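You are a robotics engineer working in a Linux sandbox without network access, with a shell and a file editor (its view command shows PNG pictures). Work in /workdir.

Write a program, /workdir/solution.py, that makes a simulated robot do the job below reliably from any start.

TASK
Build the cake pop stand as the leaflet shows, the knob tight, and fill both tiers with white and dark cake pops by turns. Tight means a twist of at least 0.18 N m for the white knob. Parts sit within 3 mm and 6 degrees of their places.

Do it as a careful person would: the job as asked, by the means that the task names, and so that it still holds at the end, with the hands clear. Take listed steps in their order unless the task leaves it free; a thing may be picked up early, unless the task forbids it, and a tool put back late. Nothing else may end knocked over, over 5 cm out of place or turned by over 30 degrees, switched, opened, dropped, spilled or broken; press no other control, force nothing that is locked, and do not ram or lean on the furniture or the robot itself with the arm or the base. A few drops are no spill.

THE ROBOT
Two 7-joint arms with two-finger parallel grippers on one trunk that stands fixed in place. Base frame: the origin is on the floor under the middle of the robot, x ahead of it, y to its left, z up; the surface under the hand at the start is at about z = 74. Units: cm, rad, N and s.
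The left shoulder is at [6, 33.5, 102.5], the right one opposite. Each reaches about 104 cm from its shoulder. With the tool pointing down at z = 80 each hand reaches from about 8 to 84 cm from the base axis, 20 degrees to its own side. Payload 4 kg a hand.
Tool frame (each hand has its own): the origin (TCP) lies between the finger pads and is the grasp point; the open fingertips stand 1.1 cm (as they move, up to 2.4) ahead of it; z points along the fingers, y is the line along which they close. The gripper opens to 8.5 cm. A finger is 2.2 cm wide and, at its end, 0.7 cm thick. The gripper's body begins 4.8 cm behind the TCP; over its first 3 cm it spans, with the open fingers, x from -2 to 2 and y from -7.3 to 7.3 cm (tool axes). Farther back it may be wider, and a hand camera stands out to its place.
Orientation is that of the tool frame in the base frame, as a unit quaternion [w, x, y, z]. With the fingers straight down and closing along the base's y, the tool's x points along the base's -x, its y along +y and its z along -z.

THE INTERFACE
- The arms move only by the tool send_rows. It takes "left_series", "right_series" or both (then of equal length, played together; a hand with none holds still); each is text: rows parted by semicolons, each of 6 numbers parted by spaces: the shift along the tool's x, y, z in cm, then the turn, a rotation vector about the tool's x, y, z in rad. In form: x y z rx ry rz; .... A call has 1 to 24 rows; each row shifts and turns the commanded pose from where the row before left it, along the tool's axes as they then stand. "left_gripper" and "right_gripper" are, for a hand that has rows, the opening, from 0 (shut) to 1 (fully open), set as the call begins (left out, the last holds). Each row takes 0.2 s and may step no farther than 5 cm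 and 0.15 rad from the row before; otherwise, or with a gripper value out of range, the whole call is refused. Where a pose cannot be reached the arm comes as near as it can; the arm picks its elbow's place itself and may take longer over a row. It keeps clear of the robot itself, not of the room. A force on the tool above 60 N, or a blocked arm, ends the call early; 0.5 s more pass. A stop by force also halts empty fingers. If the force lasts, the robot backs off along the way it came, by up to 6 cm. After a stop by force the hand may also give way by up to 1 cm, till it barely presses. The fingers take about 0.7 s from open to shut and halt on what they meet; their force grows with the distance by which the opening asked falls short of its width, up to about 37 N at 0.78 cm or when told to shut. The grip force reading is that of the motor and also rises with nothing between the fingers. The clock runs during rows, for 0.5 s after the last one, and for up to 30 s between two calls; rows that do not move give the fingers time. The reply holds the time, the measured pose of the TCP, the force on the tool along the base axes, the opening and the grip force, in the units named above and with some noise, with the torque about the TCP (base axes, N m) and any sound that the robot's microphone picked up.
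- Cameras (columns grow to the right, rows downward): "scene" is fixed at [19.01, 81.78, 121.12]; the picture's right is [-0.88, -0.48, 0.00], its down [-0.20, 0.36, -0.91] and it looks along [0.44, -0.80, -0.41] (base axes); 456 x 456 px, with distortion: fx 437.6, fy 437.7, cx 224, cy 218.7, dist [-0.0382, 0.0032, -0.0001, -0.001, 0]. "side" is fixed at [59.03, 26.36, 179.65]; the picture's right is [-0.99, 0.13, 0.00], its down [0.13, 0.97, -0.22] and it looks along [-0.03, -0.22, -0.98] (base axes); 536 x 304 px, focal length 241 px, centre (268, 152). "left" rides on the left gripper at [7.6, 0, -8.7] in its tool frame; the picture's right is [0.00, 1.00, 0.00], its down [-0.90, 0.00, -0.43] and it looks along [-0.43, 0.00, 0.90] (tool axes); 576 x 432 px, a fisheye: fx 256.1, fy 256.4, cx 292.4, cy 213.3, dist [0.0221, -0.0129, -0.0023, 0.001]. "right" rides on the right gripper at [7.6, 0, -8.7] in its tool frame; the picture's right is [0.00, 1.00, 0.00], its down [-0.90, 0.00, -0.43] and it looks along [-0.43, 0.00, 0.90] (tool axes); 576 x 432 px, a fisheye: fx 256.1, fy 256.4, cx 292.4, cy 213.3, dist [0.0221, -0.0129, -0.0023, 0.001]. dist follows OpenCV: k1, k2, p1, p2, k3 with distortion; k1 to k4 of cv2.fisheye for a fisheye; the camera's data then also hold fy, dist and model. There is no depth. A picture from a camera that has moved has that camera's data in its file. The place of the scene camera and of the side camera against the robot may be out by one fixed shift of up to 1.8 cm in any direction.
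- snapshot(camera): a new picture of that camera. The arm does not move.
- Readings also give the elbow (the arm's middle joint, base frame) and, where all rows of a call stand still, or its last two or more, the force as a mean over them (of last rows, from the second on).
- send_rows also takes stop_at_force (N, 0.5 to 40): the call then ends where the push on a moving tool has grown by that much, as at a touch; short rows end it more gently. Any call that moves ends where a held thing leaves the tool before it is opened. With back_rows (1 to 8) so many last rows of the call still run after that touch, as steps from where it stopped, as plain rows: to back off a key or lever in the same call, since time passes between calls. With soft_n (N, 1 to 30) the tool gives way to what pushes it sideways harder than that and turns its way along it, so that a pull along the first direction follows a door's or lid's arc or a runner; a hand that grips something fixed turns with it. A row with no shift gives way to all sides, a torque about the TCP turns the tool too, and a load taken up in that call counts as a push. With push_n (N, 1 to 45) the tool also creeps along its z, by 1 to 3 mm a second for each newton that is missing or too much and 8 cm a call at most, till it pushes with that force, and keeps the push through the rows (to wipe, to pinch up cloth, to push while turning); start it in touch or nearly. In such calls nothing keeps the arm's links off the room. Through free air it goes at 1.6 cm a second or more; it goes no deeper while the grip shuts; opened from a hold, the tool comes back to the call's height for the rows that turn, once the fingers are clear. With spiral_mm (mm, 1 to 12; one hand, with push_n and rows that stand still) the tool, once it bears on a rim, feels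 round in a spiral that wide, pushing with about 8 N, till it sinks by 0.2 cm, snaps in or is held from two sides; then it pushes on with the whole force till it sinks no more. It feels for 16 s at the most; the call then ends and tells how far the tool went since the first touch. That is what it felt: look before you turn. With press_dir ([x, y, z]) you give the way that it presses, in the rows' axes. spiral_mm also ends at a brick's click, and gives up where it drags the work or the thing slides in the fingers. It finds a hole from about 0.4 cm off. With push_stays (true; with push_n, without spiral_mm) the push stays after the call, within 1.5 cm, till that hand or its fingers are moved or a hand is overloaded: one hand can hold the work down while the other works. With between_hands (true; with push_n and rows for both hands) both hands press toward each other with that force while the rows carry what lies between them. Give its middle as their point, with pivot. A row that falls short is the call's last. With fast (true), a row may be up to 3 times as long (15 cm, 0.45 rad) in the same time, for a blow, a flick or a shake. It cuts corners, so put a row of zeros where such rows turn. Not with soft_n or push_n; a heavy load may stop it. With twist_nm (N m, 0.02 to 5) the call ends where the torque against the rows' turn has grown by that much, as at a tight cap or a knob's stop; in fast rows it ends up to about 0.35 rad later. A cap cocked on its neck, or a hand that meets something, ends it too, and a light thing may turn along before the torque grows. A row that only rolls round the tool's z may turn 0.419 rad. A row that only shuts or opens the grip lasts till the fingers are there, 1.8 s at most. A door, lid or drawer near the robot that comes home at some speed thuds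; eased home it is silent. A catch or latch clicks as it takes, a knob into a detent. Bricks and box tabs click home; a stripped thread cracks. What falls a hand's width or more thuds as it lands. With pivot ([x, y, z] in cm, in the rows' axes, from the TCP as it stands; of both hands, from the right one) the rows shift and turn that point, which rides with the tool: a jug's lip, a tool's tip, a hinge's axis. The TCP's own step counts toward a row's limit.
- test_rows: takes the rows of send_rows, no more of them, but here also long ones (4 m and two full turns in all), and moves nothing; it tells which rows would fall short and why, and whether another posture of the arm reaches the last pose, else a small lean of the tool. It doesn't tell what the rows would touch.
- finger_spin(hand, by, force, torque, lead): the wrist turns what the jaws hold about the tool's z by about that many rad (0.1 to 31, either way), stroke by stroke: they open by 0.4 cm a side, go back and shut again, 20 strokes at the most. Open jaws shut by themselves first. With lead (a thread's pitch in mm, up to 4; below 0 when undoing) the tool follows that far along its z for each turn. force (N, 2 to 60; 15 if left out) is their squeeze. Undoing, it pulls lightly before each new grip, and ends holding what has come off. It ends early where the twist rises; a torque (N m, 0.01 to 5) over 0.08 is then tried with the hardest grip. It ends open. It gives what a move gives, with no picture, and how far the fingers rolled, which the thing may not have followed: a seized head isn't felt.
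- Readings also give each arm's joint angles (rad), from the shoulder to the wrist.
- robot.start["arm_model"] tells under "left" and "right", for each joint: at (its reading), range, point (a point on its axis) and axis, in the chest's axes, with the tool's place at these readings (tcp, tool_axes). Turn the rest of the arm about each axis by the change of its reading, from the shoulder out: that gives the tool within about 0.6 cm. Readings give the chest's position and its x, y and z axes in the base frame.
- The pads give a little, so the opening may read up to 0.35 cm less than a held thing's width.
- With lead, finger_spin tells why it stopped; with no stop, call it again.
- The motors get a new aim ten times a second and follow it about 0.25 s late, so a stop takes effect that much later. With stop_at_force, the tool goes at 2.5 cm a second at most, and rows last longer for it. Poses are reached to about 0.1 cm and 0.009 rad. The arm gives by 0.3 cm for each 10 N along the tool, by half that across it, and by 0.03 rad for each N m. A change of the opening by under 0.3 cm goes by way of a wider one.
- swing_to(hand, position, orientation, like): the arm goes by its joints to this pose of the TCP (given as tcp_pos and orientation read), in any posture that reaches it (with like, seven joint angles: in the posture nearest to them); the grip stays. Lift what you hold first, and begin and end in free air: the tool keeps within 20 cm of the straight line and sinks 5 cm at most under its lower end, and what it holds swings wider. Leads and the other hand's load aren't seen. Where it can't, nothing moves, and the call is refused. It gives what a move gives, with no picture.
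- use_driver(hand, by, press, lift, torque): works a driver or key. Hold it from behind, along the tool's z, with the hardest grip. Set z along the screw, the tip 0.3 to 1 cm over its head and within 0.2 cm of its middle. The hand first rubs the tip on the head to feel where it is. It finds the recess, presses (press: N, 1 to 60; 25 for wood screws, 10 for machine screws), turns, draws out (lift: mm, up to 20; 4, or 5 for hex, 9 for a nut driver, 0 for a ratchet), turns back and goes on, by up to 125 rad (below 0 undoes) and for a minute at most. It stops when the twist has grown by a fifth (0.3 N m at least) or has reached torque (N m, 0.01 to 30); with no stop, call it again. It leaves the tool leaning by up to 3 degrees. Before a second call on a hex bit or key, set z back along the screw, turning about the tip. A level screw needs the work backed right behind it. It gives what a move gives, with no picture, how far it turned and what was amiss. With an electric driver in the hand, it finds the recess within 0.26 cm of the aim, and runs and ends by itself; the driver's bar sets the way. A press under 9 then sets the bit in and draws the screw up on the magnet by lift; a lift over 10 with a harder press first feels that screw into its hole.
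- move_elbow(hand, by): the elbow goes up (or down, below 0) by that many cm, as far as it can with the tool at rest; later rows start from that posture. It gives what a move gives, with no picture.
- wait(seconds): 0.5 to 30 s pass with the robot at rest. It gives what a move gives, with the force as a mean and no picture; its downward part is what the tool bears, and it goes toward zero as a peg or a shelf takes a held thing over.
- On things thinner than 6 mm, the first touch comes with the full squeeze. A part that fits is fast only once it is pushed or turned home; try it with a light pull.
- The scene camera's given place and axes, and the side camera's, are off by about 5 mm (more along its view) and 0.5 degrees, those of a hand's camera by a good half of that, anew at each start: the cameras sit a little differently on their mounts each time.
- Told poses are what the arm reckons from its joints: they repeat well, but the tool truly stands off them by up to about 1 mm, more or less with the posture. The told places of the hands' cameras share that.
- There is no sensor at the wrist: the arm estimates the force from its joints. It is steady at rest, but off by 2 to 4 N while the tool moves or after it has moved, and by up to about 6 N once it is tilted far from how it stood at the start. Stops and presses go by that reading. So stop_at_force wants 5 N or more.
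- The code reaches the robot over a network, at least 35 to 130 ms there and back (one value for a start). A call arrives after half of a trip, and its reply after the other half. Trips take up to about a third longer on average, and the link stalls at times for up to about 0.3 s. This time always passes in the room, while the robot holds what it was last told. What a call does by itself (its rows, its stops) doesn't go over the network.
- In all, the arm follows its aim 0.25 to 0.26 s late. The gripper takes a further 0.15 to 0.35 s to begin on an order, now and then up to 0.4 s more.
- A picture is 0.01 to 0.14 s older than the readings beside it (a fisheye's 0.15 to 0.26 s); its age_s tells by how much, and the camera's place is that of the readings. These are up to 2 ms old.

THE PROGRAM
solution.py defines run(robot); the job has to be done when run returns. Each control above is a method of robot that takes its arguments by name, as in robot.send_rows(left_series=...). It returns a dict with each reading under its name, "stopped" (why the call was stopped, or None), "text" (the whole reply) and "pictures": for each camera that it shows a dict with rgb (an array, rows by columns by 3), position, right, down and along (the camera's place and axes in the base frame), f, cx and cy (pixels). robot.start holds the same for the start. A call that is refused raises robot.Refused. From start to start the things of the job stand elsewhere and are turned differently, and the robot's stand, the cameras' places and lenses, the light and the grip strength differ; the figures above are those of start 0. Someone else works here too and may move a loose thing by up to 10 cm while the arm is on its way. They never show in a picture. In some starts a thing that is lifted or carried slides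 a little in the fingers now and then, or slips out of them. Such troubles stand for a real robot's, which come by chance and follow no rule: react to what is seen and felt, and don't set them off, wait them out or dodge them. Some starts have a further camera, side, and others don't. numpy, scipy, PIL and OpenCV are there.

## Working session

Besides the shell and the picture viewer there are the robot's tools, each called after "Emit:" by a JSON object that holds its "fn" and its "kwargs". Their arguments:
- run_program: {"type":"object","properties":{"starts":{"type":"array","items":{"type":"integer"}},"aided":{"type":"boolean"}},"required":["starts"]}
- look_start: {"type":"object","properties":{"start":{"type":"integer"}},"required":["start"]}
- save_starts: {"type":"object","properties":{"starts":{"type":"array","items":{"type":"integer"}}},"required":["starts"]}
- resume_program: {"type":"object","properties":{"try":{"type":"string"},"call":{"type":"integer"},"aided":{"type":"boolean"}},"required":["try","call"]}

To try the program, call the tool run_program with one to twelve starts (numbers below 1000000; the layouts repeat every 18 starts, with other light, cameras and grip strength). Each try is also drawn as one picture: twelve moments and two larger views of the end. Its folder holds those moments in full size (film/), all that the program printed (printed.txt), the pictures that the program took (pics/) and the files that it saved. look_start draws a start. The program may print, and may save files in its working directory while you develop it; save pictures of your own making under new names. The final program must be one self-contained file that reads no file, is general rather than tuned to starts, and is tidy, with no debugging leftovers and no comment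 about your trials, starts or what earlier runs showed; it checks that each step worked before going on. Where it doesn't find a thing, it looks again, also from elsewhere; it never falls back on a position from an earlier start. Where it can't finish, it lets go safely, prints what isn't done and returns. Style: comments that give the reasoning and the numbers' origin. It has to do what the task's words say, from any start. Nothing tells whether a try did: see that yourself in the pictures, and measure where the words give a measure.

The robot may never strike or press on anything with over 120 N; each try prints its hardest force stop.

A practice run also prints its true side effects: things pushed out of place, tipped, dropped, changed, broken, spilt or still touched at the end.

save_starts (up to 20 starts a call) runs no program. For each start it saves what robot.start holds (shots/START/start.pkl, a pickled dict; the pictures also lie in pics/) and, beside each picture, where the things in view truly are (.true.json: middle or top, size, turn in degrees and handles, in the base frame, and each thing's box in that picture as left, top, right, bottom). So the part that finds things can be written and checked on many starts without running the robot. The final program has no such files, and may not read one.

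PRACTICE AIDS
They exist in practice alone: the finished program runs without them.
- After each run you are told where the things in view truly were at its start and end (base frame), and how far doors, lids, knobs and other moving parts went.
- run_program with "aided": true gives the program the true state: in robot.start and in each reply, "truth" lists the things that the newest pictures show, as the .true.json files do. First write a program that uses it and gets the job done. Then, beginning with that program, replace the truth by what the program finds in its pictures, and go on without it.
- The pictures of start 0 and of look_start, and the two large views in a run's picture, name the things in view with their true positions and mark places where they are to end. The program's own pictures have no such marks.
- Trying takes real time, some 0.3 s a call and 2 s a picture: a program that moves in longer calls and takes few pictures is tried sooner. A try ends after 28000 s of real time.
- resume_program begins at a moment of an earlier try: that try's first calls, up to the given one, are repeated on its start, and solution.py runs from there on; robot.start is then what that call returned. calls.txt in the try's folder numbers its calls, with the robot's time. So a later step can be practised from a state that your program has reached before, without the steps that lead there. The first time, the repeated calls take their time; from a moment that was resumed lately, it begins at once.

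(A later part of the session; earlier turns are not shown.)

```bash
cd /workdir && cat src/g_find.py
```

```text
# ------------------------------------------------------------------ finding things

CELL = 0.25
GRID = np.stack(np.meshgrid(np.arange(28, 100, CELL), np.arange(-52, 68, CELL), [0.0], indexing='ij'), -1)[:, :, 0]


def trust(view, points):
    """Near and steep views count most."""
    sight = view.position - points
    distance = norm(sight)
    return ramp(sight[..., 2] / distance, 0.4, 0.9) * np.minimum(25 / distance, 1.2) ** 2


def fuse(views, points, score):
    """The mean over the views of score(view, points), which is NaN where a view can't tell."""
    total, weights = 0.0, 0.15      # a lone poor view is not believed
    for view in views:
        value = score(view, points)
        weight = trust(view, points) * np.isfinite(value)
        total, weights = total + weight * np.nan_to_num(value), weights + weight
    return total / weights


def woodiness(view, points):
    return ramp(view.read(WARM, points), 0.2, 0.45)


def best_patch(plan, depth_inside, band, yaws=(0.0,)):
    """Where a shape best fits the plan: high within `band` of its border, low just outside.

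    depth_inside(x, y) tells how far inside the shape a point lies.  Returns score, x, y, yaw.
    """
    x, y = np.mgrid[-18:18 + CELL:CELL, -18:18 + CELL:CELL]
    found = []
    for yaw in yaws:
        depth = depth_inside(x * np.cos(yaw) + y * np.sin(yaw), y * np.cos(yaw) - x * np.sin(yaw))
        inside, outside = (depth > 0.1) & (depth < band), (depth < -0.2) & (depth > -0.3 - min(band, 1))
        score = cv2.filter2D(np.float32(plan), -1, np.float32(inside / inside.sum() - outside / outside.sum()))
        cell = np.unravel_index(score.argmax(), score.shape)
        found.append((score[cell], *GRID[cell][:2], yaw))
    return max(found)


def best_rectangle(plan, half, band):
    return best_patch(plan, lambda x, y: np.minimum(half[0] - abs(x), half[1] - abs(y)), band,
                      np.radians(np.arange(-90, 90, 3)))


def best_disc(plan, radius):
    return best_patch(plan, lambda x, y: radius - np.hypot(x, y), radius)[:3]


def hole_pattern_yaw(views, centre, ring, count):
    """The bearing of one of `count` holes that are spread evenly round a centre: each is dark, or has a pop in it."""
    yaws = np.radians(np.arange(0, 360 / count, 1.0))
    spokes = heading(yaws[:, None] + np.arange(count) * TAU / count)

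    def darkness(view, points):
        round_it = (view.read(LIGHT, points - 0.7 * spokes) + view.read(LIGHT, points + 0.7 * spokes)) / 2
        return 1 - view.read(LIGHT, points) / round_it

    def ball(view, points):
        return ball_votes(view, points.reshape(-1, 3)).max(0).reshape(points.shape[:-1])

    mouths = centre + ring * spokes
    balls = fuse(views, mouths + (STICK_LENGTH - HOLE_DEPTH) * UP, ball)
    return yaws[np.maximum(fuse(views, mouths, darkness), balls).sum(1).argmax()]


def near_views(views, point, count=5):
    """The views that show a point best."""
    merits = [trust(view, point) * view.sees(point + 1.5 * heading(np.arange(6) * TAU / 6)).mean() for view in views]
    return [views[i] for i in np.argsort(merits)[::-1][:count] if merits[i] > 0.03]


def find_wood(views):
    """The foot, the drying block, the loose tier and the leaflet; None for what isn't seen."""
    plan = fuse(views, GRID + (FOOT_TOP + 0.4) * UP, woodiness)
    foot = block = tier = leaflet = None
    score, x, y = best_disc(plan, FOOT_RADIUS)
    if score > 0.5:
        centre = np.array([x, y, FOOT_TOP])
        near = near_views(views, centre)
        yaw = wrap(hole_pattern_yaw(near, centre, FOOT_HOLE_RING, 6) - np.pi / 2, TAU / 6)
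        foot, _ = fit_slab(Foot(x, y, yaw), near)
        plan[norm(GRID - foot.middle) < FOOT_RADIUS + 1] = 0
    score, *place = best_rectangle(plan, BLOCK_HALF, 9)
    if score > 0.4:
        block, _ = fit_slab(Block(*place), near_views(views, np.array([*place[:2], BLOCK_TOP])))
        plan[np.all(abs(block.local(GRID)) < BLOCK_HALF + 1, -1)] = 0
    score, x, y = best_disc(plan, TIER_RADIUS)
    if score > 0.55:
        tier = Thing('tier', [x, y, TABLE + 0.2 + PARTS['tier'][1]])
        near = near_views(views, tier.origin)
        tier.spoke = heading(hole_pattern_yaw(near, tier.at(HUB_HEIGHT), TIER_HOLE_RING, 4))
        tier, _ = fit_thing(tier, near, [0.5, 0.5, 0.3, 1e-4, 1e-4, 0.05])
        plan[norm(GRID - at_height(tier.origin, 0)) < TIER_RADIUS + 1] = 0
    # The two brown pictures of the leaflet's lowest row are 20 cm apart, and at this
    # height they lie 1.9 cm behind its lower edge.
    score, x, y, yaw = best_patch(plan, lambda x, y: 2.8 - np.hypot(1.4 * x, abs(y) - 10), 3,
                                  np.radians(np.arange(-24, 25, 3)))
    if score > 0.35:
        leaflet = Leaflet(x - 1.9 * np.cos(yaw), y - 1.9 * np.sin(yaw), yaw)
        leaflet, _ = fit_slab(leaflet, near_views(views, leaflet.printed(0, 5)), (0.7, 0.7, 0.05), (9, 6, 4, 2.5))
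    return foot, block, tier, leaflet


def find_tray(views):
    """The tray, by its dark rim; the wooden things have dark edges too, and are left out."""
    points = GRID + (TRAY_RIM - 0.3) * UP
    wood = ndimage.binary_dilation(fuse(views, points, woodiness) > 0.3, iterations=5)
    plan = fuse(views, points, lambda view, points: 1 - view.read(LIGHT, points))
    ridge = np.clip(ndimage.white_tophat(plan, 7), 0, 0.15) / 0.15
    score, *place = best_rectangle(ridge * ~wood, TRAY_HALF, 0.6)
    if score > 0.15:
        return fit_slab(Tray(*place), near_views(views, np.array([*place[:2], TRAY_FLOOR])), reaches=(4, 2.5, 2))[0]


def find_cup(views):
    """The cup is the one blue thing: blue from its unglazed foot up to its rim."""
    def blueness(view, points):
        return np.fmin(*(ramp(view.read(WARM, points + z * UP), -0.06, -0.14) for z in (TABLE + 3, CUP_TOP - 0.3)))

    score, x, y = best_disc(fuse(views, GRID, blueness), CUP_RADIUS)
    if score > 0.1:
        near = near_views(views, np.array([x, y, CUP_TOP - 4]), 3)
        return fit_slab(Cup(x, y, 0.0), near, (2, 2, 1e-3), (20, 12, 6, 3))[0]


def peaks(score, least, count, gap=2.0):
    """The places of the highest local maxima in a plan."""
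    tops = np.argwhere((score == ndimage.maximum_filter(score, int(2 * gap / CELL))) & (score > least))
    return [GRID[tuple(cell)] for cell in sorted(tops, key=lambda cell: -score[tuple(cell)])[:count]]


def bright_disc(view, points, radius):
    """How well a plan shows a white disc that is brighter than its surroundings on every side."""
    light = view.read(LIGHT, points)
    steps = []
    for way in heading(np.arange(12) * TAU / 12)[:, :2] / CELL:
        inner, outer = (np.roll(light, np.int32(np.round(-way * r)), (0, 1)) for r in (radius - 0.5, radius + 0.5))
        steps.append(np.clip(np.log(inner / outer) / 0.15, -1, 1))
    colour = ndimage.gaussian_filter(view.read(WARM, points), 2, truncate=2)
    return np.mean(steps, 0) * ramp(abs(colour), 0.13, 0.07)


BALL_SIZES = np.geomspace(7, 36, 10)        # radii in pixels


def ball_maps(view):
    """For white and for dark, and for each of BALL_SIZES: how much each pixel looks like a ball's middle."""
    light, warm, yellow, _ = view.channels
    cream = ramp(warm, 0.04, 0.10) * ramp(warm, 0.42, 0.28) * ramp(light, 0.35, 0.5)
    # A dark ball is taken together with its white swirl.
    brown = ramp(light, 0.58, 0.42) * ramp(warm, 0.1, 0.2) * ramp(yellow, 0.09, 0.03)
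    brown = cv2.morphologyEx(np.float32(brown), cv2.MORPH_CLOSE, disc_kernel(7))
    maps = np.zeros((2, len(BALL_SIZES)) + view.size, np.float32)
    for i, size in enumerate(BALL_SIZES):
        reach = int(1.5 * size)
        distance = np.hypot(*np.mgrid[-reach:reach + 1, -reach:reach + 1]) / size
        inside, ring = distance < 0.95, (distance > 1.15) & (distance < 1.5)
        kernel = np.float32(inside / inside.sum() - ring / ring.sum())
        shows = cv2.filter2D(np.float32(view.free), -1, np.float32(inside / inside.sum())) > 0.85
        for j, plane in enumerate((cream * (1 - brown), brown)):
            maps[j, i] = np.where(shows, cv2.filter2D(np.float32(plane * view.free), -1, kernel), np.nan)
    return maps


def ball_votes(view, points):
    """Both colours' scores for a ball at each point; NaN out of view."""
    if view.ball_maps is None:
        view.ball_maps = np.float16(ball_maps(view))
    column, row = np.int32(view.project(points).round()).T
    size = view.focal[0] * BALL_RADIUS / norm(points - view.position)
    level = np.int32(np.interp(size, BALL_SIZES, np.arange(len(BALL_SIZES))).round())
    return np.float32(view.ball_maps[:, level, row.clip(0, view.size[0] - 1), column.clip(0, view.size[1] - 1)])


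def find_balls(views, world, count):
    """Up to `count` balls of each colour, as (colour, centre, score).

    A ball has to show at the same place in the room, and in the right size, from two
    sides.  Once it is found, the pixels it covers no longer vote, so that rays through two
    different balls can't make up a third.
    """
    layers = []
    for z in np.arange(TABLE + BALL_RADIUS, TIER_TOP + STICK_LENGTH, 0.7):
        points = GRID[::2, ::2].reshape(-1, 3) + z * UP
        liked = sum(np.nan_to_num(ball_votes(view, points)).max(0) > 0.25 for view in views)
        layers.append(points[liked >= 2])
    points = np.concatenate(layers)
    # A ball is clear of the fixtures, and only over the foot and the block can it be high up.
    holders = [slab.gap(points * [1, 1, 0] + TABLE * UP) for slab in (world.foot, world.block) if slab]
    upheld = (points[:, 2] < BLOCK_TOP + 2.5 * BALL_RADIUS) | (np.min(holders, 0) < 1.5)
    points = points[upheld & (world.room(points) > BALL_RADIUS - 0.7)]
    votes = np.array([ball_votes(view, points) for view in views])
    weights = np.array([trust(view, points) + 0.05 for view in views]) * np.isfinite(votes[:, 0])
    votes, wanted, balls = np.nan_to_num(votes), np.array([count, count]), []
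    while wanted.any() and len(points):
        score = np.sum(votes * weights[:, None], 0) / (weights.sum(0) + 0.5)
        score *= (np.sum((votes > 0.25) & (weights[:, None] > 0), 0) >= 2) & (wanted[:, None] > 0)
        colour, best = np.unravel_index(score.argmax(), score.shape)
        if score[colour, best] < 0.17:
            break
        centre = points[best]
        balls.append((COLOURS[colour], centre, score[colour, best]))
        wanted[colour] -= 1
        weights[:, norm(points - centre) < 2.3] = 0
        for i, view in enumerate(views):
            sight = centre - view.position
            weights[i, angle_between(points - view.position, sight) < 1.2 * BALL_RADIUS / norm(sight)] = 0
    return balls


def directions(count):
    """Unit vectors spread evenly over the sphere."""
    z = np.linspace(-1, 1, count)
    return heading(np.arange(count) * np.pi * (3 - np.sqrt(5))) * np.sqrt(1 - z * z)[:, None] + z[:, None] * UP


def stick_scores(views, world, centre, axes, balls):
    """For each axis, how well a thin white line runs that way from a ball."""
    points = centre + np.linspace(2.1, STICK_LENGTH - 0.3, 12)[:, None] * axes[:, None]

    def ridge(view, points):
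        aside = 0.5 * unit(np.cross(axes[:, None], points - view.position))
        light, warm = ([view.read(channel, points + side * aside) for side in (0, 1, -1)] for channel in (LIGHT, WARM))
        brighter = np.log(light[0] / np.maximum(*light[1:]))
        whiter = np.minimum(*warm[1:]) - warm[0]
        value = np.clip(np.maximum(brighter / 0.08, whiter / 0.15), -0.3, 1)
        return np.where(over_balls(points, balls, view) | world.hides(view, points), np.nan, value)

    return fuse(views, points, ridge).mean(1)


def find_stick(views, world, centre, balls):
    """The axis of the stick on a loose ball, and its score."""
    axes = directions(12000)
    gaps = world.room(centre + np.linspace(2, STICK_LENGTH, 9)[:, None] * axes[:, None]).min(1)
    # A loose stick goes through nothing, and rests on something.  It points up only where
    # it leans on the foot or the block, and then by 45 degrees at most.
    possible = (gaps > -0.2) & (axes[:, 2] < 0.7)
    axes, afloat = axes[possible], ramp(abs(gaps[possible] - STICK_RADIUS), 0, 2.0) ** 0.5
    scores = stick_scores(views, world, centre, axes, balls) * (1 - 0.4 * afloat)
    return axes[scores.argmax()], scores.max()


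def fit_ball(colour, centre, views, spread=(0.4, 0.4, 0.4), reaches=(6, 4, 2.5, 2)):
    return Fit(views, lambda origin, view: Thing(colour, origin).ball_edges(view), centre, spread, reaches)


def find_pops(views, world):
    """The cake pops, five of each colour at most."""
    balls = []
    for colour, centre, score in find_balls(views, world, 7):
        fit = fit_ball(colour, centre, near_views(views, centre))
        # Patches of print or shade can pass for a ball's colour, but have no round outline.
        if fit.support > 0.4:
            balls.append((score * fit.support, Thing(colour, fit.values)))
    balls = [ball for _, ball in sorted(balls, key=lambda pair: -pair[0])]
    balls = [ball for colour in COLOURS for ball in [ball for ball in balls if ball.kind == colour][:5]]
    pops = []
    for ball in balls:
        hole, near = world.hole_of(ball), near_views(views, ball.origin)
        if hole:
            # A ball's height shows less well than the hole's depth tells it.
            centre = at_height(ball.origin, hole.ball[2]) if ball.origin[2] < hole.ball[2] + 0.5 else ball.origin
            pops.append(Thing(ball.kind, centre, hole.mouth - hole.depth * UP - centre))
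            continue
        # Shade under a ball makes it seem up to 0.4 cm higher than it lies.
        lying = at_height(ball.origin, world.floor(ball.origin) + BALL_RADIUS)
        if norm(lying - ball.origin) < 0.55:
            ball.origin = fit_ball(ball.kind, lying, near, (0.3, 0.3, 1e-3), (3, 2)).values
        axis, _ = find_stick(near, world, ball.origin, [other.origin for other in balls])
        pops.append(Thing(ball.kind, ball.origin, axis))
    return pops


def still_stands(pop, views):
    """Whether any one near view shows a ball of the pop's colour where it stood."""
    points = pop.origin + np.vstack([np.zeros(3), 0.4 * heading(np.arange(6) * TAU / 6)])
    return any(np.any(ball_votes(view, points)[COLOURS.index(pop.kind)] > 0.55) for view in near_views(views, pop.origin))


def resting_poses(kind, place, world):
    """How a small part may rest at a place."""
    length = PARTS[kind][1]
    return [Thing(kind, at_height(place, world.floor(at_height(place, BLOCK_TOP + 1)) + length))]


def find_part(kind, views, world):
    """The column, the collar or the knob; None if it isn't seen."""
    radius, length = PARTS[kind]

    def likeness(view, points):
        if kind == 'collar':
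            return ndimage.gaussian_filter(ramp(view.read(YELLOW, points), 0.2, 0.45), 3, truncate=2)
        return bright_disc(view, points, radius - 0.25 * (kind == 'knob'))

    found = []
    for place in peaks(fuse(views, GRID + (TABLE + 0.2 + length) * UP, likeness), 0.2, 4):
        near = near_views(views, at_height(place, TABLE + length))
        for guess in resting_poses(kind, place, world):
            thing, fit = fit_thing(guess, near, [0.4, 0.4] + [1e-3] * 4)
            found.append((fit.support, thing))
    # The column passes for the knob with a support of up to 0.5, but is found first.
    found = [(support, thing) for support, thing in found
             if support > 0.45 and all(other.gap(thing.at(length / 2)) > 0.5 for other in world.obstacles()[1:])]
    return max(found, key=lambda pair: pair[0])[1] if found else None


def find_on_rod(kind, views, world):
    """A part that sits on the rod, or None."""
    guess = world.seat(kind)
    near = near_views(views, guess.origin)
    if kind == 'tier':
        guess.spoke = heading(hole_pattern_yaw(near, guess.at(HUB_HEIGHT), TIER_HOLE_RING, 4))
    thing, fit = fit_thing(guess, near, [0.1, 0.1, 0.4, 1e-3, 1e-3, 0.02], (9, 6, 4, 2.5, 2))
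    print('   on rod', kind, fit.values.round(2), fit.seen, '%.2f' % fit.support)
    return thing if fit.support > 0.5 else None


# ------------------------------------------------------------------ second looks

def hide_thing(view, thing):
    if thing.is_pop:
        view.hide(ball_outline(thing.origin, BALL_RADIUS, view, 16, None, 0).points)
        view.hide(np.vstack([edge.points for edge in flanks(thing.origin, thing.end, STICK_RADIUS, view, 2, None, 0)]))
    else:
        view.hide(thing.beads()[:, :3])


def resight(thing, view, world):
    """A resting thing anew from one close picture, or None if it is no longer there.

    What it rests on gives its height, which one picture could not.
    """
    def outline(values, view):
        edges = placed(values).ball_edges(view) if thing.is_pop else placed(values).outline(view)
        return [edge.only(~world.hides(view, edge.points)) for edge in edges]

    def placed(values):
        return thing.nudged(np.array([*values[:2], 0, 0, 0, values[2]]))

    fit = Fit([view], outline, np.zeros(3), [0.4, 0.4, 0.06], (9, 6, 4, 2.5, 2))
    print('   resight', thing.kind, fit.values.round(2), fit.seen, '%.2f' % fit.support)
    if fit.seen < 12 or fit.support < 0.4 or norm(fit.values[:2]) > 0.9:
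        return None
    seen, hole = placed(fit.values), world.hole_of(thing)
    if hole:
        return Thing(seen.kind, seen.origin, hole.mouth - hole.depth * UP - seen.origin)
    if seen.is_pop:
        balls = [other.origin for other in world.things if other.is_pop]
        axis, score = find_stick([view], world, seen.origin, balls)
        print('   lying stick %.2f was %.2f' % (score, stick_scores([view], world, seen.origin, seen.axis[None], balls)[0]), 'turned %.1f' % np.degrees(angle_between(axis, seen.axis)), (axis - seen.axis).round(2))
        if score > max(stick_scores([view], world, seen.origin, seen.axis[None], balls)[0] + 0.15, 0.4):
            return Thing(seen.kind, seen.origin, axis)
    return seen


def sight_held(arm, view):
    """The held thing as the hand's camera shows it, or None.

    Between the pads a thing can slide, pivot and roll, but it stays in the middle.  One
    picture tells depth poorly, so a shift is put down to the thing's weight where it can be.
    """
    load, sideways = arm.load, arm.pose.axes[:, 1]
    down = unit(sideways * sideways[2] - UP)
    lever = load.origin - arm.pose.tcp - (fingertip(arm.width) - 1) * arm.pose.ahead

    def placed(values):
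        slide, drift, pivot, roll = values
        shift = slide * down + drift * np.cross(sideways, down) + turn(pivot * sideways) @ lever - lever
        return load.nudged(np.concatenate([shift, pivot * sideways + roll * load.axis]))

    def outline(values, view):
        return placed(values).ball_edges(view) if load.is_pop else placed(values).outline(view)

    def merit(fit):
        return fit.support * ramp(fit.seen, 6, 14) - 0.15 * norm(fit.values[:2]) - 0.5 * abs(fit.values[2])

    def best_fit(drifts, pivots, spread):
        # The tier's hub rolls by up to 10 degrees as the fingers shut.
        starts = itertools.product((0, 0.5, 1.0), drifts, pivots, (0, -0.15, 0.15) if load.kind == 'tier' else (0,))
        return max((Fit([view], outline, start, spread, swell=1.5 if load.is_pop else 0.5) for start in starts), key=merit)

    fit = best_fit([0], [0], [0.25, 0.08, 0.004, 0.06])
    print('   held', load.kind, fit.values.round(2), fit.error.round(2), fit.seen, '%.2f %.2f' % (fit.support, fit.swell))
    if fit.support < 0.5:
        # A ball looks the same however it has pivoted.
        ball = load.is_pop and arm.width > 1
        loose = best_fit([-0.5, 0, 0.5], [0] if ball else [-0.25, 0, 0.25], [0.25, 0.25, 0.004 if ball else 0.1, 0.06])
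        print('   slid?', loose.values.round(2), loose.error.round(2), loose.seen, '%.2f %.2f' % (loose.support, loose.swell))
        fit = loose if merit(loose) > merit(fit) + 0.15 else fit
    if merit(fit) > 0.3:
        return placed(fit.values)


def sight_stick(pop, view, world):
    """A held pop with its stick as the picture shows it, or None.  The tip has to show against wood."""
    axes = directions(60000)
    axes = axes[angle_between(axes, pop.axis) < 0.35]
    balls = [thing.origin for thing in world.things + [pop] if thing.is_pop]
    tips = pop.origin + STICK_LENGTH * axes
    sights = unit(tips - view.position)
    aside = unit(np.cross(axes, sights))
    onward = np.cross(sights, aside)

    def evidence(points):
        light, warm = ([view.read(channel, points + 0.45 * side * aside) for side in (0, 1, -1)]
                       for channel in (LIGHT, WARM))
        whiter = (np.minimum(*warm[1:]) - warm[0]) / 0.3
        # Against the table it is lighter or darker, as the light falls.
        apart = np.maximum(light[0] - np.maximum(*light[1:]), np.minimum(*light[1:]) - light[0]) / 0.12
        value = np.clip(np.maximum(whiter, apart * (abs(warm[0]) < 0.25)), 0, 1)
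        return np.where(over_balls(points, balls, view), np.nan, value)

    shaft = evidence(pop.origin + np.linspace(3, STICK_LENGTH - 0.3, 10)[:, None, None] * axes)
    last, past = evidence(tips), evidence(tips + 0.45 * onward)
    scores = np.nansum(shaft, 0) / (np.isfinite(shaft).sum(0) + 1) + np.nan_to_num(last - past)
    # Other sticks are in view too, so the farther it has turned, the clearer it has to show.
    scores -= 3 * angle_between(axes, pop.axis)
    best = scores.argmax()
    guess = Thing(pop.kind, pop.origin, axes[best])

    def placed(values):
        return guess.nudged(np.concatenate([np.zeros(3), guess.frame[:, :2] @ values]))

    fit = Fit([view], lambda values, view: placed(values).tip_edges(view), np.zeros(2), [0.04, 0.04], (4, 2.5, 2))
    print('   stick', '%.2f' % scores[best], fit.values.round(3), fit.error.round(3), fit.seen, '%.2f %.2f' % (fit.support, fit.swell), 'turned %.1f' % np.degrees(angle_between(placed(fit.values).axis, pop.axis)))
    if scores[best] > 0.7 and fit.support > 0.35:
        return placed(fit.values)


def sight_slab(slab, view, world):
    """The foot or the block anew from one picture, or None if it is no longer there."""
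    for thing in world.things + [world.seat(kind) for kind in world.built]:
        hide_thing(view, thing)
    seen, fit = fit_slab(slab, [view], (0.4, 0.4, 0.02), (9, 6, 4, 2.5, 2))
    print('   slab', (seen.values - slab.values).round(2), fit.seen, '%.2f' % fit.support)
    return seen if fit.support > 0.4 else None


def sight_hole(hole, view):
    """A hole's mouth by its own dark spot, or None."""
    fit = Fit([view], lambda shift, view: [hole_edge(hole.mouth + [*shift, 0])], np.zeros(2), [0.25, 0.25], (4, 2.5, 2))
    print('   hole', fit.values.round(2), fit.seen, '%.2f %.2f' % (fit.support, fit.swell))
    return hole.mouth + [*fit.values, 0] if fit.seen >= 6 and fit.support > 0.6 else None
```

```bash
cd /workdir && cat t_held2.py && cat src/dev_rec.py && cat src/i_plan.py
```

```text
"""In-hand measurement from the first look's prior, against truth."""
from dev import *
import dev,builtins; P=builtins.print; out=[]
dev.__dict__['print']=lambda *a:out.append(' '.join(map(str,a)).strip())
KEY=dict(white='white cake',dark='dark cake',column='column',tier='upper tier',collar='collar',knob='knob')
def mid(t): return t.at(3.95 if t.is_pop else t.length/2)
for run in sys.argv[1:]:
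  L=looks(run)
  for a,l in zip(L,L[1:]):
    if l.arm.held and l.truth and 'bring' in l.caller and not a.arm.held:
        ld=l.arm.load; T=[np.array(t['centre']) for t in l.truth if KEY[ld.kind] in t['name']]
        c=min(T,key=lambda c:norm(c-mid(ld))); v=l.view(); out.clear(); n=sight_held(l.arm,v)
        if n and n.is_pop and l.arm.width>1: n=sight_stick(n,v,l.world) or n
        P(run[-2:],l.i,(c-mid(ld))@l.arm.pose.axes,n and (c-mid(n))@l.arm.pose.axes,' / '.join(o.split('] [')[0]+o[o.rfind(']'):] for o in out))


class Recorder:
    """Development only: logs every call and reply (without the pixels)."""
    def __init__(self, robot):
        self._robot = robot
        self.start = robot.start
        self.Refused = robot.Refused
        self.log = [('start', {}, self._slim(robot.start))]
        self.t = 0

    @staticmethod
    def _slim(r):
        out = dict(r)
        out['pictures'] = {c: {k: v for k, v in p.items() if k != 'rgb'} for c, p in r['pictures'].items()}
        return out

    def __getattr__(self, name):
        def call(**kw):
            try:
                r = getattr(self._robot, name)(**kw)
            except self.Refused as e:
                self.log.append((name, kw, str(e)))
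                raise
            self.log.append((name, kw, self._slim(r)))
            self.t = r.get('t', self.t)
            import time; self.log[-1][2]['wall'] = time.time()
            return r
        return call


_run, _print, _lines, _rec, _looks, _look, _init = run, print, [], [], [], Arm.look, Job.__init__


def print(*a):
    _lines.append('%3d/%-3d ' % (len(_rec[0].log), len(_looks) - 1) + ' '.join(str(x) for x in a))


def _plain(t):
    return t and (t.kind, t.origin.copy(), t.axis.copy(), t.spoke.copy())


def _job_init(self, robot):
    _rec.append(self)
    _init(self, robot)


def _arm_look(self):
    import sys
    view, w, f = _look(self), _rec[1].world, sys._getframe(1)
    slabs = {n: getattr(w, n) and getattr(w, n).values.copy() for n in ('foot', 'block', 'tray', 'leaflet', 'cup')}
    about = {n: _plain(v) for n, v in f.f_locals.items() if isinstance(v, Thing)}
    _looks.append(dict(call=len(_rec[0].log) - 1, side=self.side, tcp=self.pose.tcp.copy(), axes=self.pose.axes.copy(), opening=self.opening,
                       mount=self.mount.copy(), held=_plain(self.held), width=self.width, slabs=slabs, things=[_plain(t) for t in w.things], built=list(w.built),
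                       tier_turn=w.tier_turn, caller=f.f_code.co_name + '<' + f.f_back.f_code.co_name, about=about))
    return view


Arm.look, Job.__init__ = _arm_look, _job_init


def run(robot):
    import pickle, traceback
    rec = Recorder(robot); _rec.append(rec)
    np.set_printoptions(precision=2, suppress=True, linewidth=200)
    try:
        _run(rec)
    except Exception:
        _lines.append(traceback.format_exc()); _print(_lines[-1][-300:])
    finally:
        pickle.dump(rec.log, open('log.pkl', 'wb'))
        pickle.dump(_looks, open('looks.pkl', 'wb'))
        open('dev.txt', 'w').write('\n'.join(_lines) + '\n')
        _print('\n'.join(l for l in _lines if l[8:9] not in ' ' and ' -> ' not in l and not l.startswith('Traceback'))[-700:])


# ------------------------------------------------------------------ planning

# Ways to take a thing in ever tighter places: how far above the usual place the fingers stay
# (as a share of the grip's depth) and how far to the side of it, how much wider than the
# thing they open, and what that costs in safety.  The last suits straight walls alone.
STYLES = np.array([(0.0, 0.0, 1.8, 0.0), (0.27, 0.0, 1.8, 0.3), (0.27, 0.0, 0.8, 1.2), (0.27, 0.5, 0.9, 2.0),
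                   (0.27, -0.5, 0.9, 2.0), (0.5, 0.0, 0.8, 2.2), (1.1, 0.0, 1.2, 4.0)])
HOVER = 6.0         # from here the camera checks a thing before the fingers go round it
RELEASE = 1.0       # the fingers let go by this much
RELAY_COST = 3.0    # of setting a thing down on the way, to take it anew


class Holds:
    """Ways for a thing to sit in the fingers: its origin and its frame in the tool's axes.

    The fingers close on `width`, `depth` behind their tips and `along` the thing's axis.
    The axis is pitched from the tool's z toward the camera, and yawed toward a finger.
    """

    def __init__(self, width, depth, alongs, pitches, yaws=(0,)):
        along, pitch, yaw = np.array(list(itertools.product(alongs, np.radians(pitches), np.radians(yaws)))).T
        aims = np.column_stack([np.cos(yaw) * np.sin(pitch), np.sin(yaw), np.cos(yaw) * np.cos(pitch)])
        self.width, self.depth, self.frames = width, depth, shortest_turn(UP, aims)
        self.origins = (fingertip(width) - depth) * UP - along[:, None] * aims
        self.costs = np.minimum(pitch ** 2 * np.where(pitch < 0, 1.5, 1), 2.5) + 2 * yaw ** 2

    @classmethod
    def of(cls, arm):
        """The one hold that an arm has."""
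        holds = cls(arm.width, 0, [0], [0])
        holds.origins, holds.frames = arm.held.origin[None], arm.held.frame[None]
        return holds

    def poses(self, thing, count):
        """The tool's poses for each hold, in `count` even steps round the thing's axis."""
        spins = turn(np.multiply.outer(np.arange(count) * TAU / count, UP))
        axes = thing.frame @ spins @ np.swapaxes(self.frames, 1, 2)[:, None]
        return Pose(thing.origin - np.einsum('hsij,hj->hsi', axes, self.origins), axes)


PITCHES = (0, 15, 30, 45, 60, -15, -30, -45, -60)
# The hub is only 2 cm high and the collar 1.2 cm.  A stick that is pitched away from the
# camera by 15 to 60 degrees hides behind its ball; one that lies is 82 degrees from plumb.
HOLDS = {'column': Holds(3.0, 1.1, [1.2], PITCHES + (90,)), 'tier': Holds(2.8, 1.1, [0.6], PITCHES),
         'collar': Holds(2.2, 0.5, [0.4], PITCHES + (90,)), 'knob': Holds(2.9, 1.1, [1.3], PITCHES + (90, 135))}
HOLDS['white'] = HOLDS['dark'] = Holds(
    2 * BALL_RADIUS, 1.1, [0], (0, 15, 30, 42, 54, 66, 82, 100, -10, -66, -82, -100, -115, -130),
    (0, 20, -20, 40, -40, 55, -55))
# Where there is no room for the fingers beside its ball, a pop is fetched out by its stick.
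STICK_HOLDS = Holds(2 * STICK_RADIUS, 0.7, [3.2, 4.5, 6.5], (67, 82, 97, 112, -67, -82, -97, -112, -127))


def unease(poses, boxes, obstacles):
    """The cost of coming near things: slight at 1 cm, and infinite within what the cameras may err by."""
    if not len(poses):
        return np.zeros(0)
    gaps = gripper_gaps(poses, boxes, obstacles)
    return np.where(gaps < 0.12, np.inf, 4 * np.exp(-abs(gaps) / 0.3)).sum(1)


def jaws(width, spare):
    """All that the fingers sweep as they shut on a thing."""
    tip = fingertip(width)
    swept = [[-PAD_HALF_WIDTH, -(width + spare) / 2, tip - 3.75], [PAD_HALF_WIDTH, (width + spare) / 2, tip]]
    return np.concatenate([gripper_boxes(width + spare), [swept]])


class Bulk:
    """What of a thing the fingers have to keep off: the tier's disc, and a pop's stick or its ball."""

    def __init__(self, thing, holds):
        self.thing = thing
        if holds is STICK_HOLDS:
            self.spheres = beads(thing.origin, BALL_RADIUS)
        elif thing.is_pop:
            self.spheres = beads(thing.at(np.geomspace(1.7, STICK_LENGTH, 16)), STICK_RADIUS)
        else:
            self.spheres = beads([])

    def gap(self, points):
        if self.thing.kind != 'tier':
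            return np.full(points.shape[:-1], np.inf)
        start, *size = self.thing.cylinders()[1]
        return cylinder_gap(points, self.thing.at(start), self.thing.axis, *size)

    def beads(self):
        return self.spheres


def rise_of(thing, world):
    """How far a thing has to move straight up or down to be free of its place."""
    hole = world.hole_of(thing)
    if hole:
        return hole.depth + 1.8
    return ROD_TOP + 1.4 - thing.end[2] if world.on_rod(thing) else 2.5


def as_let_go(thing):
    """A thing that is to lie is let go level and 0.2 cm over the table, which leaves room for the fingers."""
    return thing if thing.upright else Thing(thing.kind, thing.origin + 0.2 * UP, thing.axis * [1, 1, 0])


class Stances:
    """For each arm and hold, the best pose in which to take a thing where it is, or to leave it there."""

    def __init__(self, world, arms, thing, holds, taking, without=()):
        self.arms, self.thing, self.holds, self.rise = arms, thing, holds, rise_of(thing, world)
        self.obstacles = world.obstacles(thing, *without)
        poses = holds.poses(thing if taking else as_let_go(thing), 4 if thing.kind == 'tier' and not taking else 24)
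        stops = poses, poses.backed(HOVER if taking else 4.0), poses.shifted(self.rise * UP)
        costs = np.array([np.max([arm.strain(stop) for stop in stops], 0) for arm in arms])
        # Beyond 70 degrees of lean the forearm, which isn't modelled, would come too low.
        lean = angle_between(poses.ahead, -UP)
        costs += np.where(lean > np.radians(70), np.inf, 0.5 * lean ** 2)
        if thing.kind == 'knob' and world.on_rod(thing):
            # To be spun it has to sit along the tool's axis, with the last joint in the middle of its range.
            costs += [np.where(lean > 0.25, np.inf, arm.posture(poses)[3] ** 2) for arm in arms]
        alive = np.isfinite(costs).any(0)
        crowding, self.styles = np.full(alive.shape, np.inf), np.zeros(alive.shape, int)
        crowding[alive], self.styles[alive] = (self.taking if taking else self.leaving)(poses[alive])
        costs += crowding
        self.poses, self.spins, self.costs = poses, costs.argmin(-1), costs.min(-1)

    def taking(self, poses):
        thing, width = self.thing, self.holds.width
        best, styles = np.full(len(poses), np.inf), np.zeros(len(poses), int)
        for style, (_, _, spare, extra) in enumerate(STYLES[:-1] if thing.is_pop else STYLES):
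            styled = self.styled(poses, style)
            cost = np.where(best > extra + 0.5, extra, np.inf)
            # Most poses fail at the table, which is quick to test.
            for boxes, obstacles in ((jaws(width, spare), self.obstacles[:1]), (jaws(width, spare), self.obstacles[1:]),
                                     (gripper_boxes(width), [Bulk(thing, self.holds)])):
                alive = np.isfinite(cost)
                cost[alive] += unease(styled[alive], boxes, obstacles)
            styles[cost < best], best = style, np.minimum(best, cost)
        return self.with_way_in(best, poses), styles

    def leaving(self, poses):
        return self.with_way_in(unease(poses, gripper_boxes(self.holds.width + RELEASE), self.obstacles), poses), 0

    def with_way_in(self, costs, poses):
        """The costs, raised where the way in or out is tighter than the place itself."""
        for passing in (poses.backed(3.0), poses.backed(HOVER), *(poses.shifted(s * self.rise * UP) for s in (0.5, 1))):
            alive = np.isfinite(costs)
            costs[alive] = np.maximum(costs[alive], unease(passing[alive], gripper_boxes(self.holds.width), self.obstacles))
        return costs

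    def styled(self, poses, style):
        higher, aside = STYLES[style, :2]
        return poses.shifted(higher * self.holds.depth * UP + aside * poses.axes[..., 0])

    def pose(self, arm, hold):
        """The pose, and how much wider than the thing the fingers open."""
        index = hold, self.spins[arm, hold]
        return self.styled(self.poses[index], self.styles[index]), STYLES[self.styles[index], 2]


class Move:
    """The best way to take a thing from one place to another in one hold."""

    def __init__(self, source, target):
        costs = source.costs + target.costs + source.holds.costs
        arm, hold = np.unravel_index(costs.argmin(), costs.shape)
        self.arm, self.cost, self.thing, self.goal = source.arms[arm], costs.min(), source.thing, target.thing
        self.width, (self.pose, self.spare) = source.holds.width, source.pose(arm, hold)
        self.dbg = source.holds.frames[hold][:, 2], source.styles[hold, source.spins[arm, hold]]


def standing_in(hole, colour):
    return Thing(colour, hole.ball)


def rests(world, thing):
    """Where a thing could wait to be taken anew: on free table near the robot, or in the block."""
    others = world.obstacles(thing)[1:]
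    spots = np.array(list(itertools.product(range(42, 76, 2), range(-44, 50, 2), [TABLE + 1.0])))
    free = np.minimum.reduce([other.gap(spots) for other in others])
    merit = np.minimum(free - 10, 0) - 0.03 * norm(spots - thing.origin) - 0.08 * abs(spots[:, 0] - 55)
    chosen = []
    for spot in spots[np.argsort(-merit)]:
        if len(chosen) < 3 and all(norm(spot - other) > 15 for other in chosen):
            chosen.append(spot)
    places = []
    for spot in chosen:
        if not thing.is_pop:
            places.append(Thing(thing.kind, at_height(spot, TABLE + thing.length)))
        # A part that lies the wrong way round, or stands on its head, is turned by way of its side.
        if thing.is_pop or thing.kind != 'tier' and not thing.upright:
            slope = (BALL_RADIUS - STICK_RADIUS) / STICK_LENGTH * thing.is_pop
            places += [Thing(thing.kind, at_height(spot, TABLE + thing.radius) - 2 * way, way - slope * UP)
                       for way in heading(np.radians([-100, -50, 0, 50, 100]))]
    places = [place for place in places if min(other.gap(place.beads()[:, :3]).min() for other in others) > 2]
    spare_holes = [hole for hole in world.holes() if not hole.colour and not world.pop_in(hole)]
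    return places + [standing_in(hole, thing.kind) for hole in spare_holes if thing.is_pop]


def relay(world, arms, source, target):
    """The first move of the best way by a rest, and the cost of both moves."""
    thing, best = source.thing, (None, np.inf)
    places = rests(world, thing)
    by_stick = [Stances(world, arms, thing, STICK_HOLDS, True)] if thing.is_pop else []
    for place in places:
        again = None
        for start in [source] + by_stick * (not world.hole_of(place)):
            if np.min(start.costs + start.holds.costs) + RELAY_COST > best[1]:
                continue
            first = Move(start, Stances(world, arms, place, start.holds, False, [thing]))
            if first.cost + RELAY_COST < best[1]:
                again = again or Stances(world, arms, place, source.holds, True, [thing])
                then = Move(again, target).cost if target else np.min(again.costs + again.holds.costs)
                # A rest from which the goal is still out of reach is better than no move at all.
                best = min(best, (first, first.cost + RELAY_COST + min(then, 30)), key=lambda pair: pair[1])
    return best


def plan(world, arms, things, goal):
    """The next move toward getting one of the things to the goal, or None."""
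    holds = HOLDS[goal.kind]
    target = Stances(world, arms, goal, holds, False)
    sources = [Stances(world, arms, thing, holds, True) for thing in things]
    moves = [Move(source, target) for source in sources]
    # Pops that lie about fit few holes directly, so they go first where they do.
    best = min(moves, key=lambda move: move.cost + RELAY_COST * bool(world.hole_of(move.thing)))
    if best.cost < 7:
        return best
    options = [(move, move.cost) for move in moves] + [relay(world, arms, source, target) for source in sources]
    best, cost = min(options, key=lambda pair: pair[1])
    return best if np.isfinite(cost) else None


def pressing_pose(world, arm):
    """Where a shut hand can hold the foot down, leaning well away from the rod and from the other hand."""
    toward = bearing(arm.shoulder - world.foot.middle)
    # Between the holes, and far enough in that the push doesn't tip the foot.
    sides = [side for side in world.foot.yaw + np.arange(12) * TAU / 12 if abs(wrap(side - toward)) < 1.5]
    side, lean, spin = np.array(list(itertools.product(sides, np.radians([45, 55]), np.arange(24) * TAU / 24))).T
    axes = leaning(np.cross(UP, heading(side)) * lean[:, None], spin)
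    tips = Pose(np.zeros(3), axes).to_room(np.vstack([box_corners(box) for box in finger_boxes(0.0)]))
    lowest = tips[np.arange(len(tips)), tips[..., 2].argmin(1)]
    poses = Pose(world.foot.centre(FOOT_TOP) + 7.6 * heading(side) - fingertip(0) * axes[..., 2], axes)
    poses = poses.shifted((FOOT_TOP - poses.tcp[:, 2:] - lowest[:, 2:]) * UP)
    others = [obstacle for obstacle in world.obstacles() if obstacle is not world.foot]
    # The pads' flat end bears better than a corner, and the side of the arm's own shoulder is freest.
    costs = arm.strain(poses) + unease(poses, gripper_boxes(0.0), others) + wrap(side - toward) ** 2
    costs += arm.strain(poses.backed(HOVER)) + 2 * abs(axes[:, 2, 1])
    if not np.isfinite(costs.min()):
        raise Trouble(f'the {arm.side} hand has no room to hold the foot')
    return poses[costs.argmin()]


class OtherHand:
    """The hand that isn't moving, as an obstacle."""

    def __init__(self, arm):
        self.pose, self.boxes = arm.pose, gripper_boxes(arm.opening)

    def gap(self, points):
        local = (points - self.pose.tcp) @ self.pose.axes
        return box_gaps(local, self.boxes)

    def beads(self):
        return beads(self.pose.to_room(np.vstack([box_edges(box, 4.0) for box in self.boxes[-5:]])))


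class Clutter:
    """The layer over the table in which someone may have moved things."""

    def gap(self, points):
        return points[..., 2] - (CUP_TOP - 1.5)

    def beads(self):
        return beads([])


def route(arm, goal, obstacles):
    """Legs of a free path to a pose: up, across and down, no higher than need be."""
    boxes = gripper_boxes(arm.opening)

    def gaps(*legs):
        return np.min([gripper_gaps(arm.within_reach(leg), boxes, obstacles, arm.held).min(0) for leg in legs], 0)

    # The way out and the way in may be as tight as the ends are, and want 1 cm to spare where they can have it.
    ends = gaps(arm.pose[None], goal[None])

    def lack(*legs):
        return max(np.max(np.minimum(ends, 1.0) - 0.1 - gaps(*legs)), 0)

    def from_under(pose):
        """A leaning hand may have to back out from under something before it can rise."""
        best, least = pose, lack(glide(pose, pose.shifted(14 * UP)))
        for backed in (pose.backed(distance) for distance in (2, 4, 7)):
            shortfall = lack(glide(pose, backed), glide(backed, backed.shifted(14 * UP))) if least else 0
            if shortfall < least - 0.05:
                best, least = backed, shortfall
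        return best

    start, end = from_under(arm.pose), from_under(goal)
    # The wrist has to turn the way that keeps its last joint in range.
    extra_turns = min((0, 1, -1), key=lambda turns: abs(np.unwrap(arm.posture(glide(start, end, turns))[3])).max())
    options = []
    for height in max(start.tcp[2], end.tcp[2]) + np.arange(0, 35, 2.5):
        top_start, top_end = (Pose(at_height(pose.tcp, height), pose.axes) for pose in (start, end))
        up, over, down = glide(start, top_start), glide(top_start, top_end, extra_turns), glide(top_end, end)
        # The quick way across wants 2.5 cm to spare.
        spare = gaps(over).min()
        if not arm.held and norm(top_end.tcp - top_start.tcp) > 8:
            spare = min(spare, max(gripper_gaps(over, boxes, [Clutter()]).min(), 2.0))
        options.append((max(lack(up, down), 0.2 * (2.5 - spare)), [glide(arm.pose, start), up, over, down, glide(end, goal)]))
        if options[-1][0] <= 0 or height > 110:
            break
    legs = min(options, key=lambda option: option[0])[1]
    if np.any(gaps(*legs) < np.minimum(ends - 0.15, 0.1)):
        raise Trouble(f'there is no free way for the {arm.side} hand')
    return [arm.within_reach(leg) for leg in legs if leg[0].misses(leg[-1], 0.02, 0.002) or len(leg) > 2]
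```

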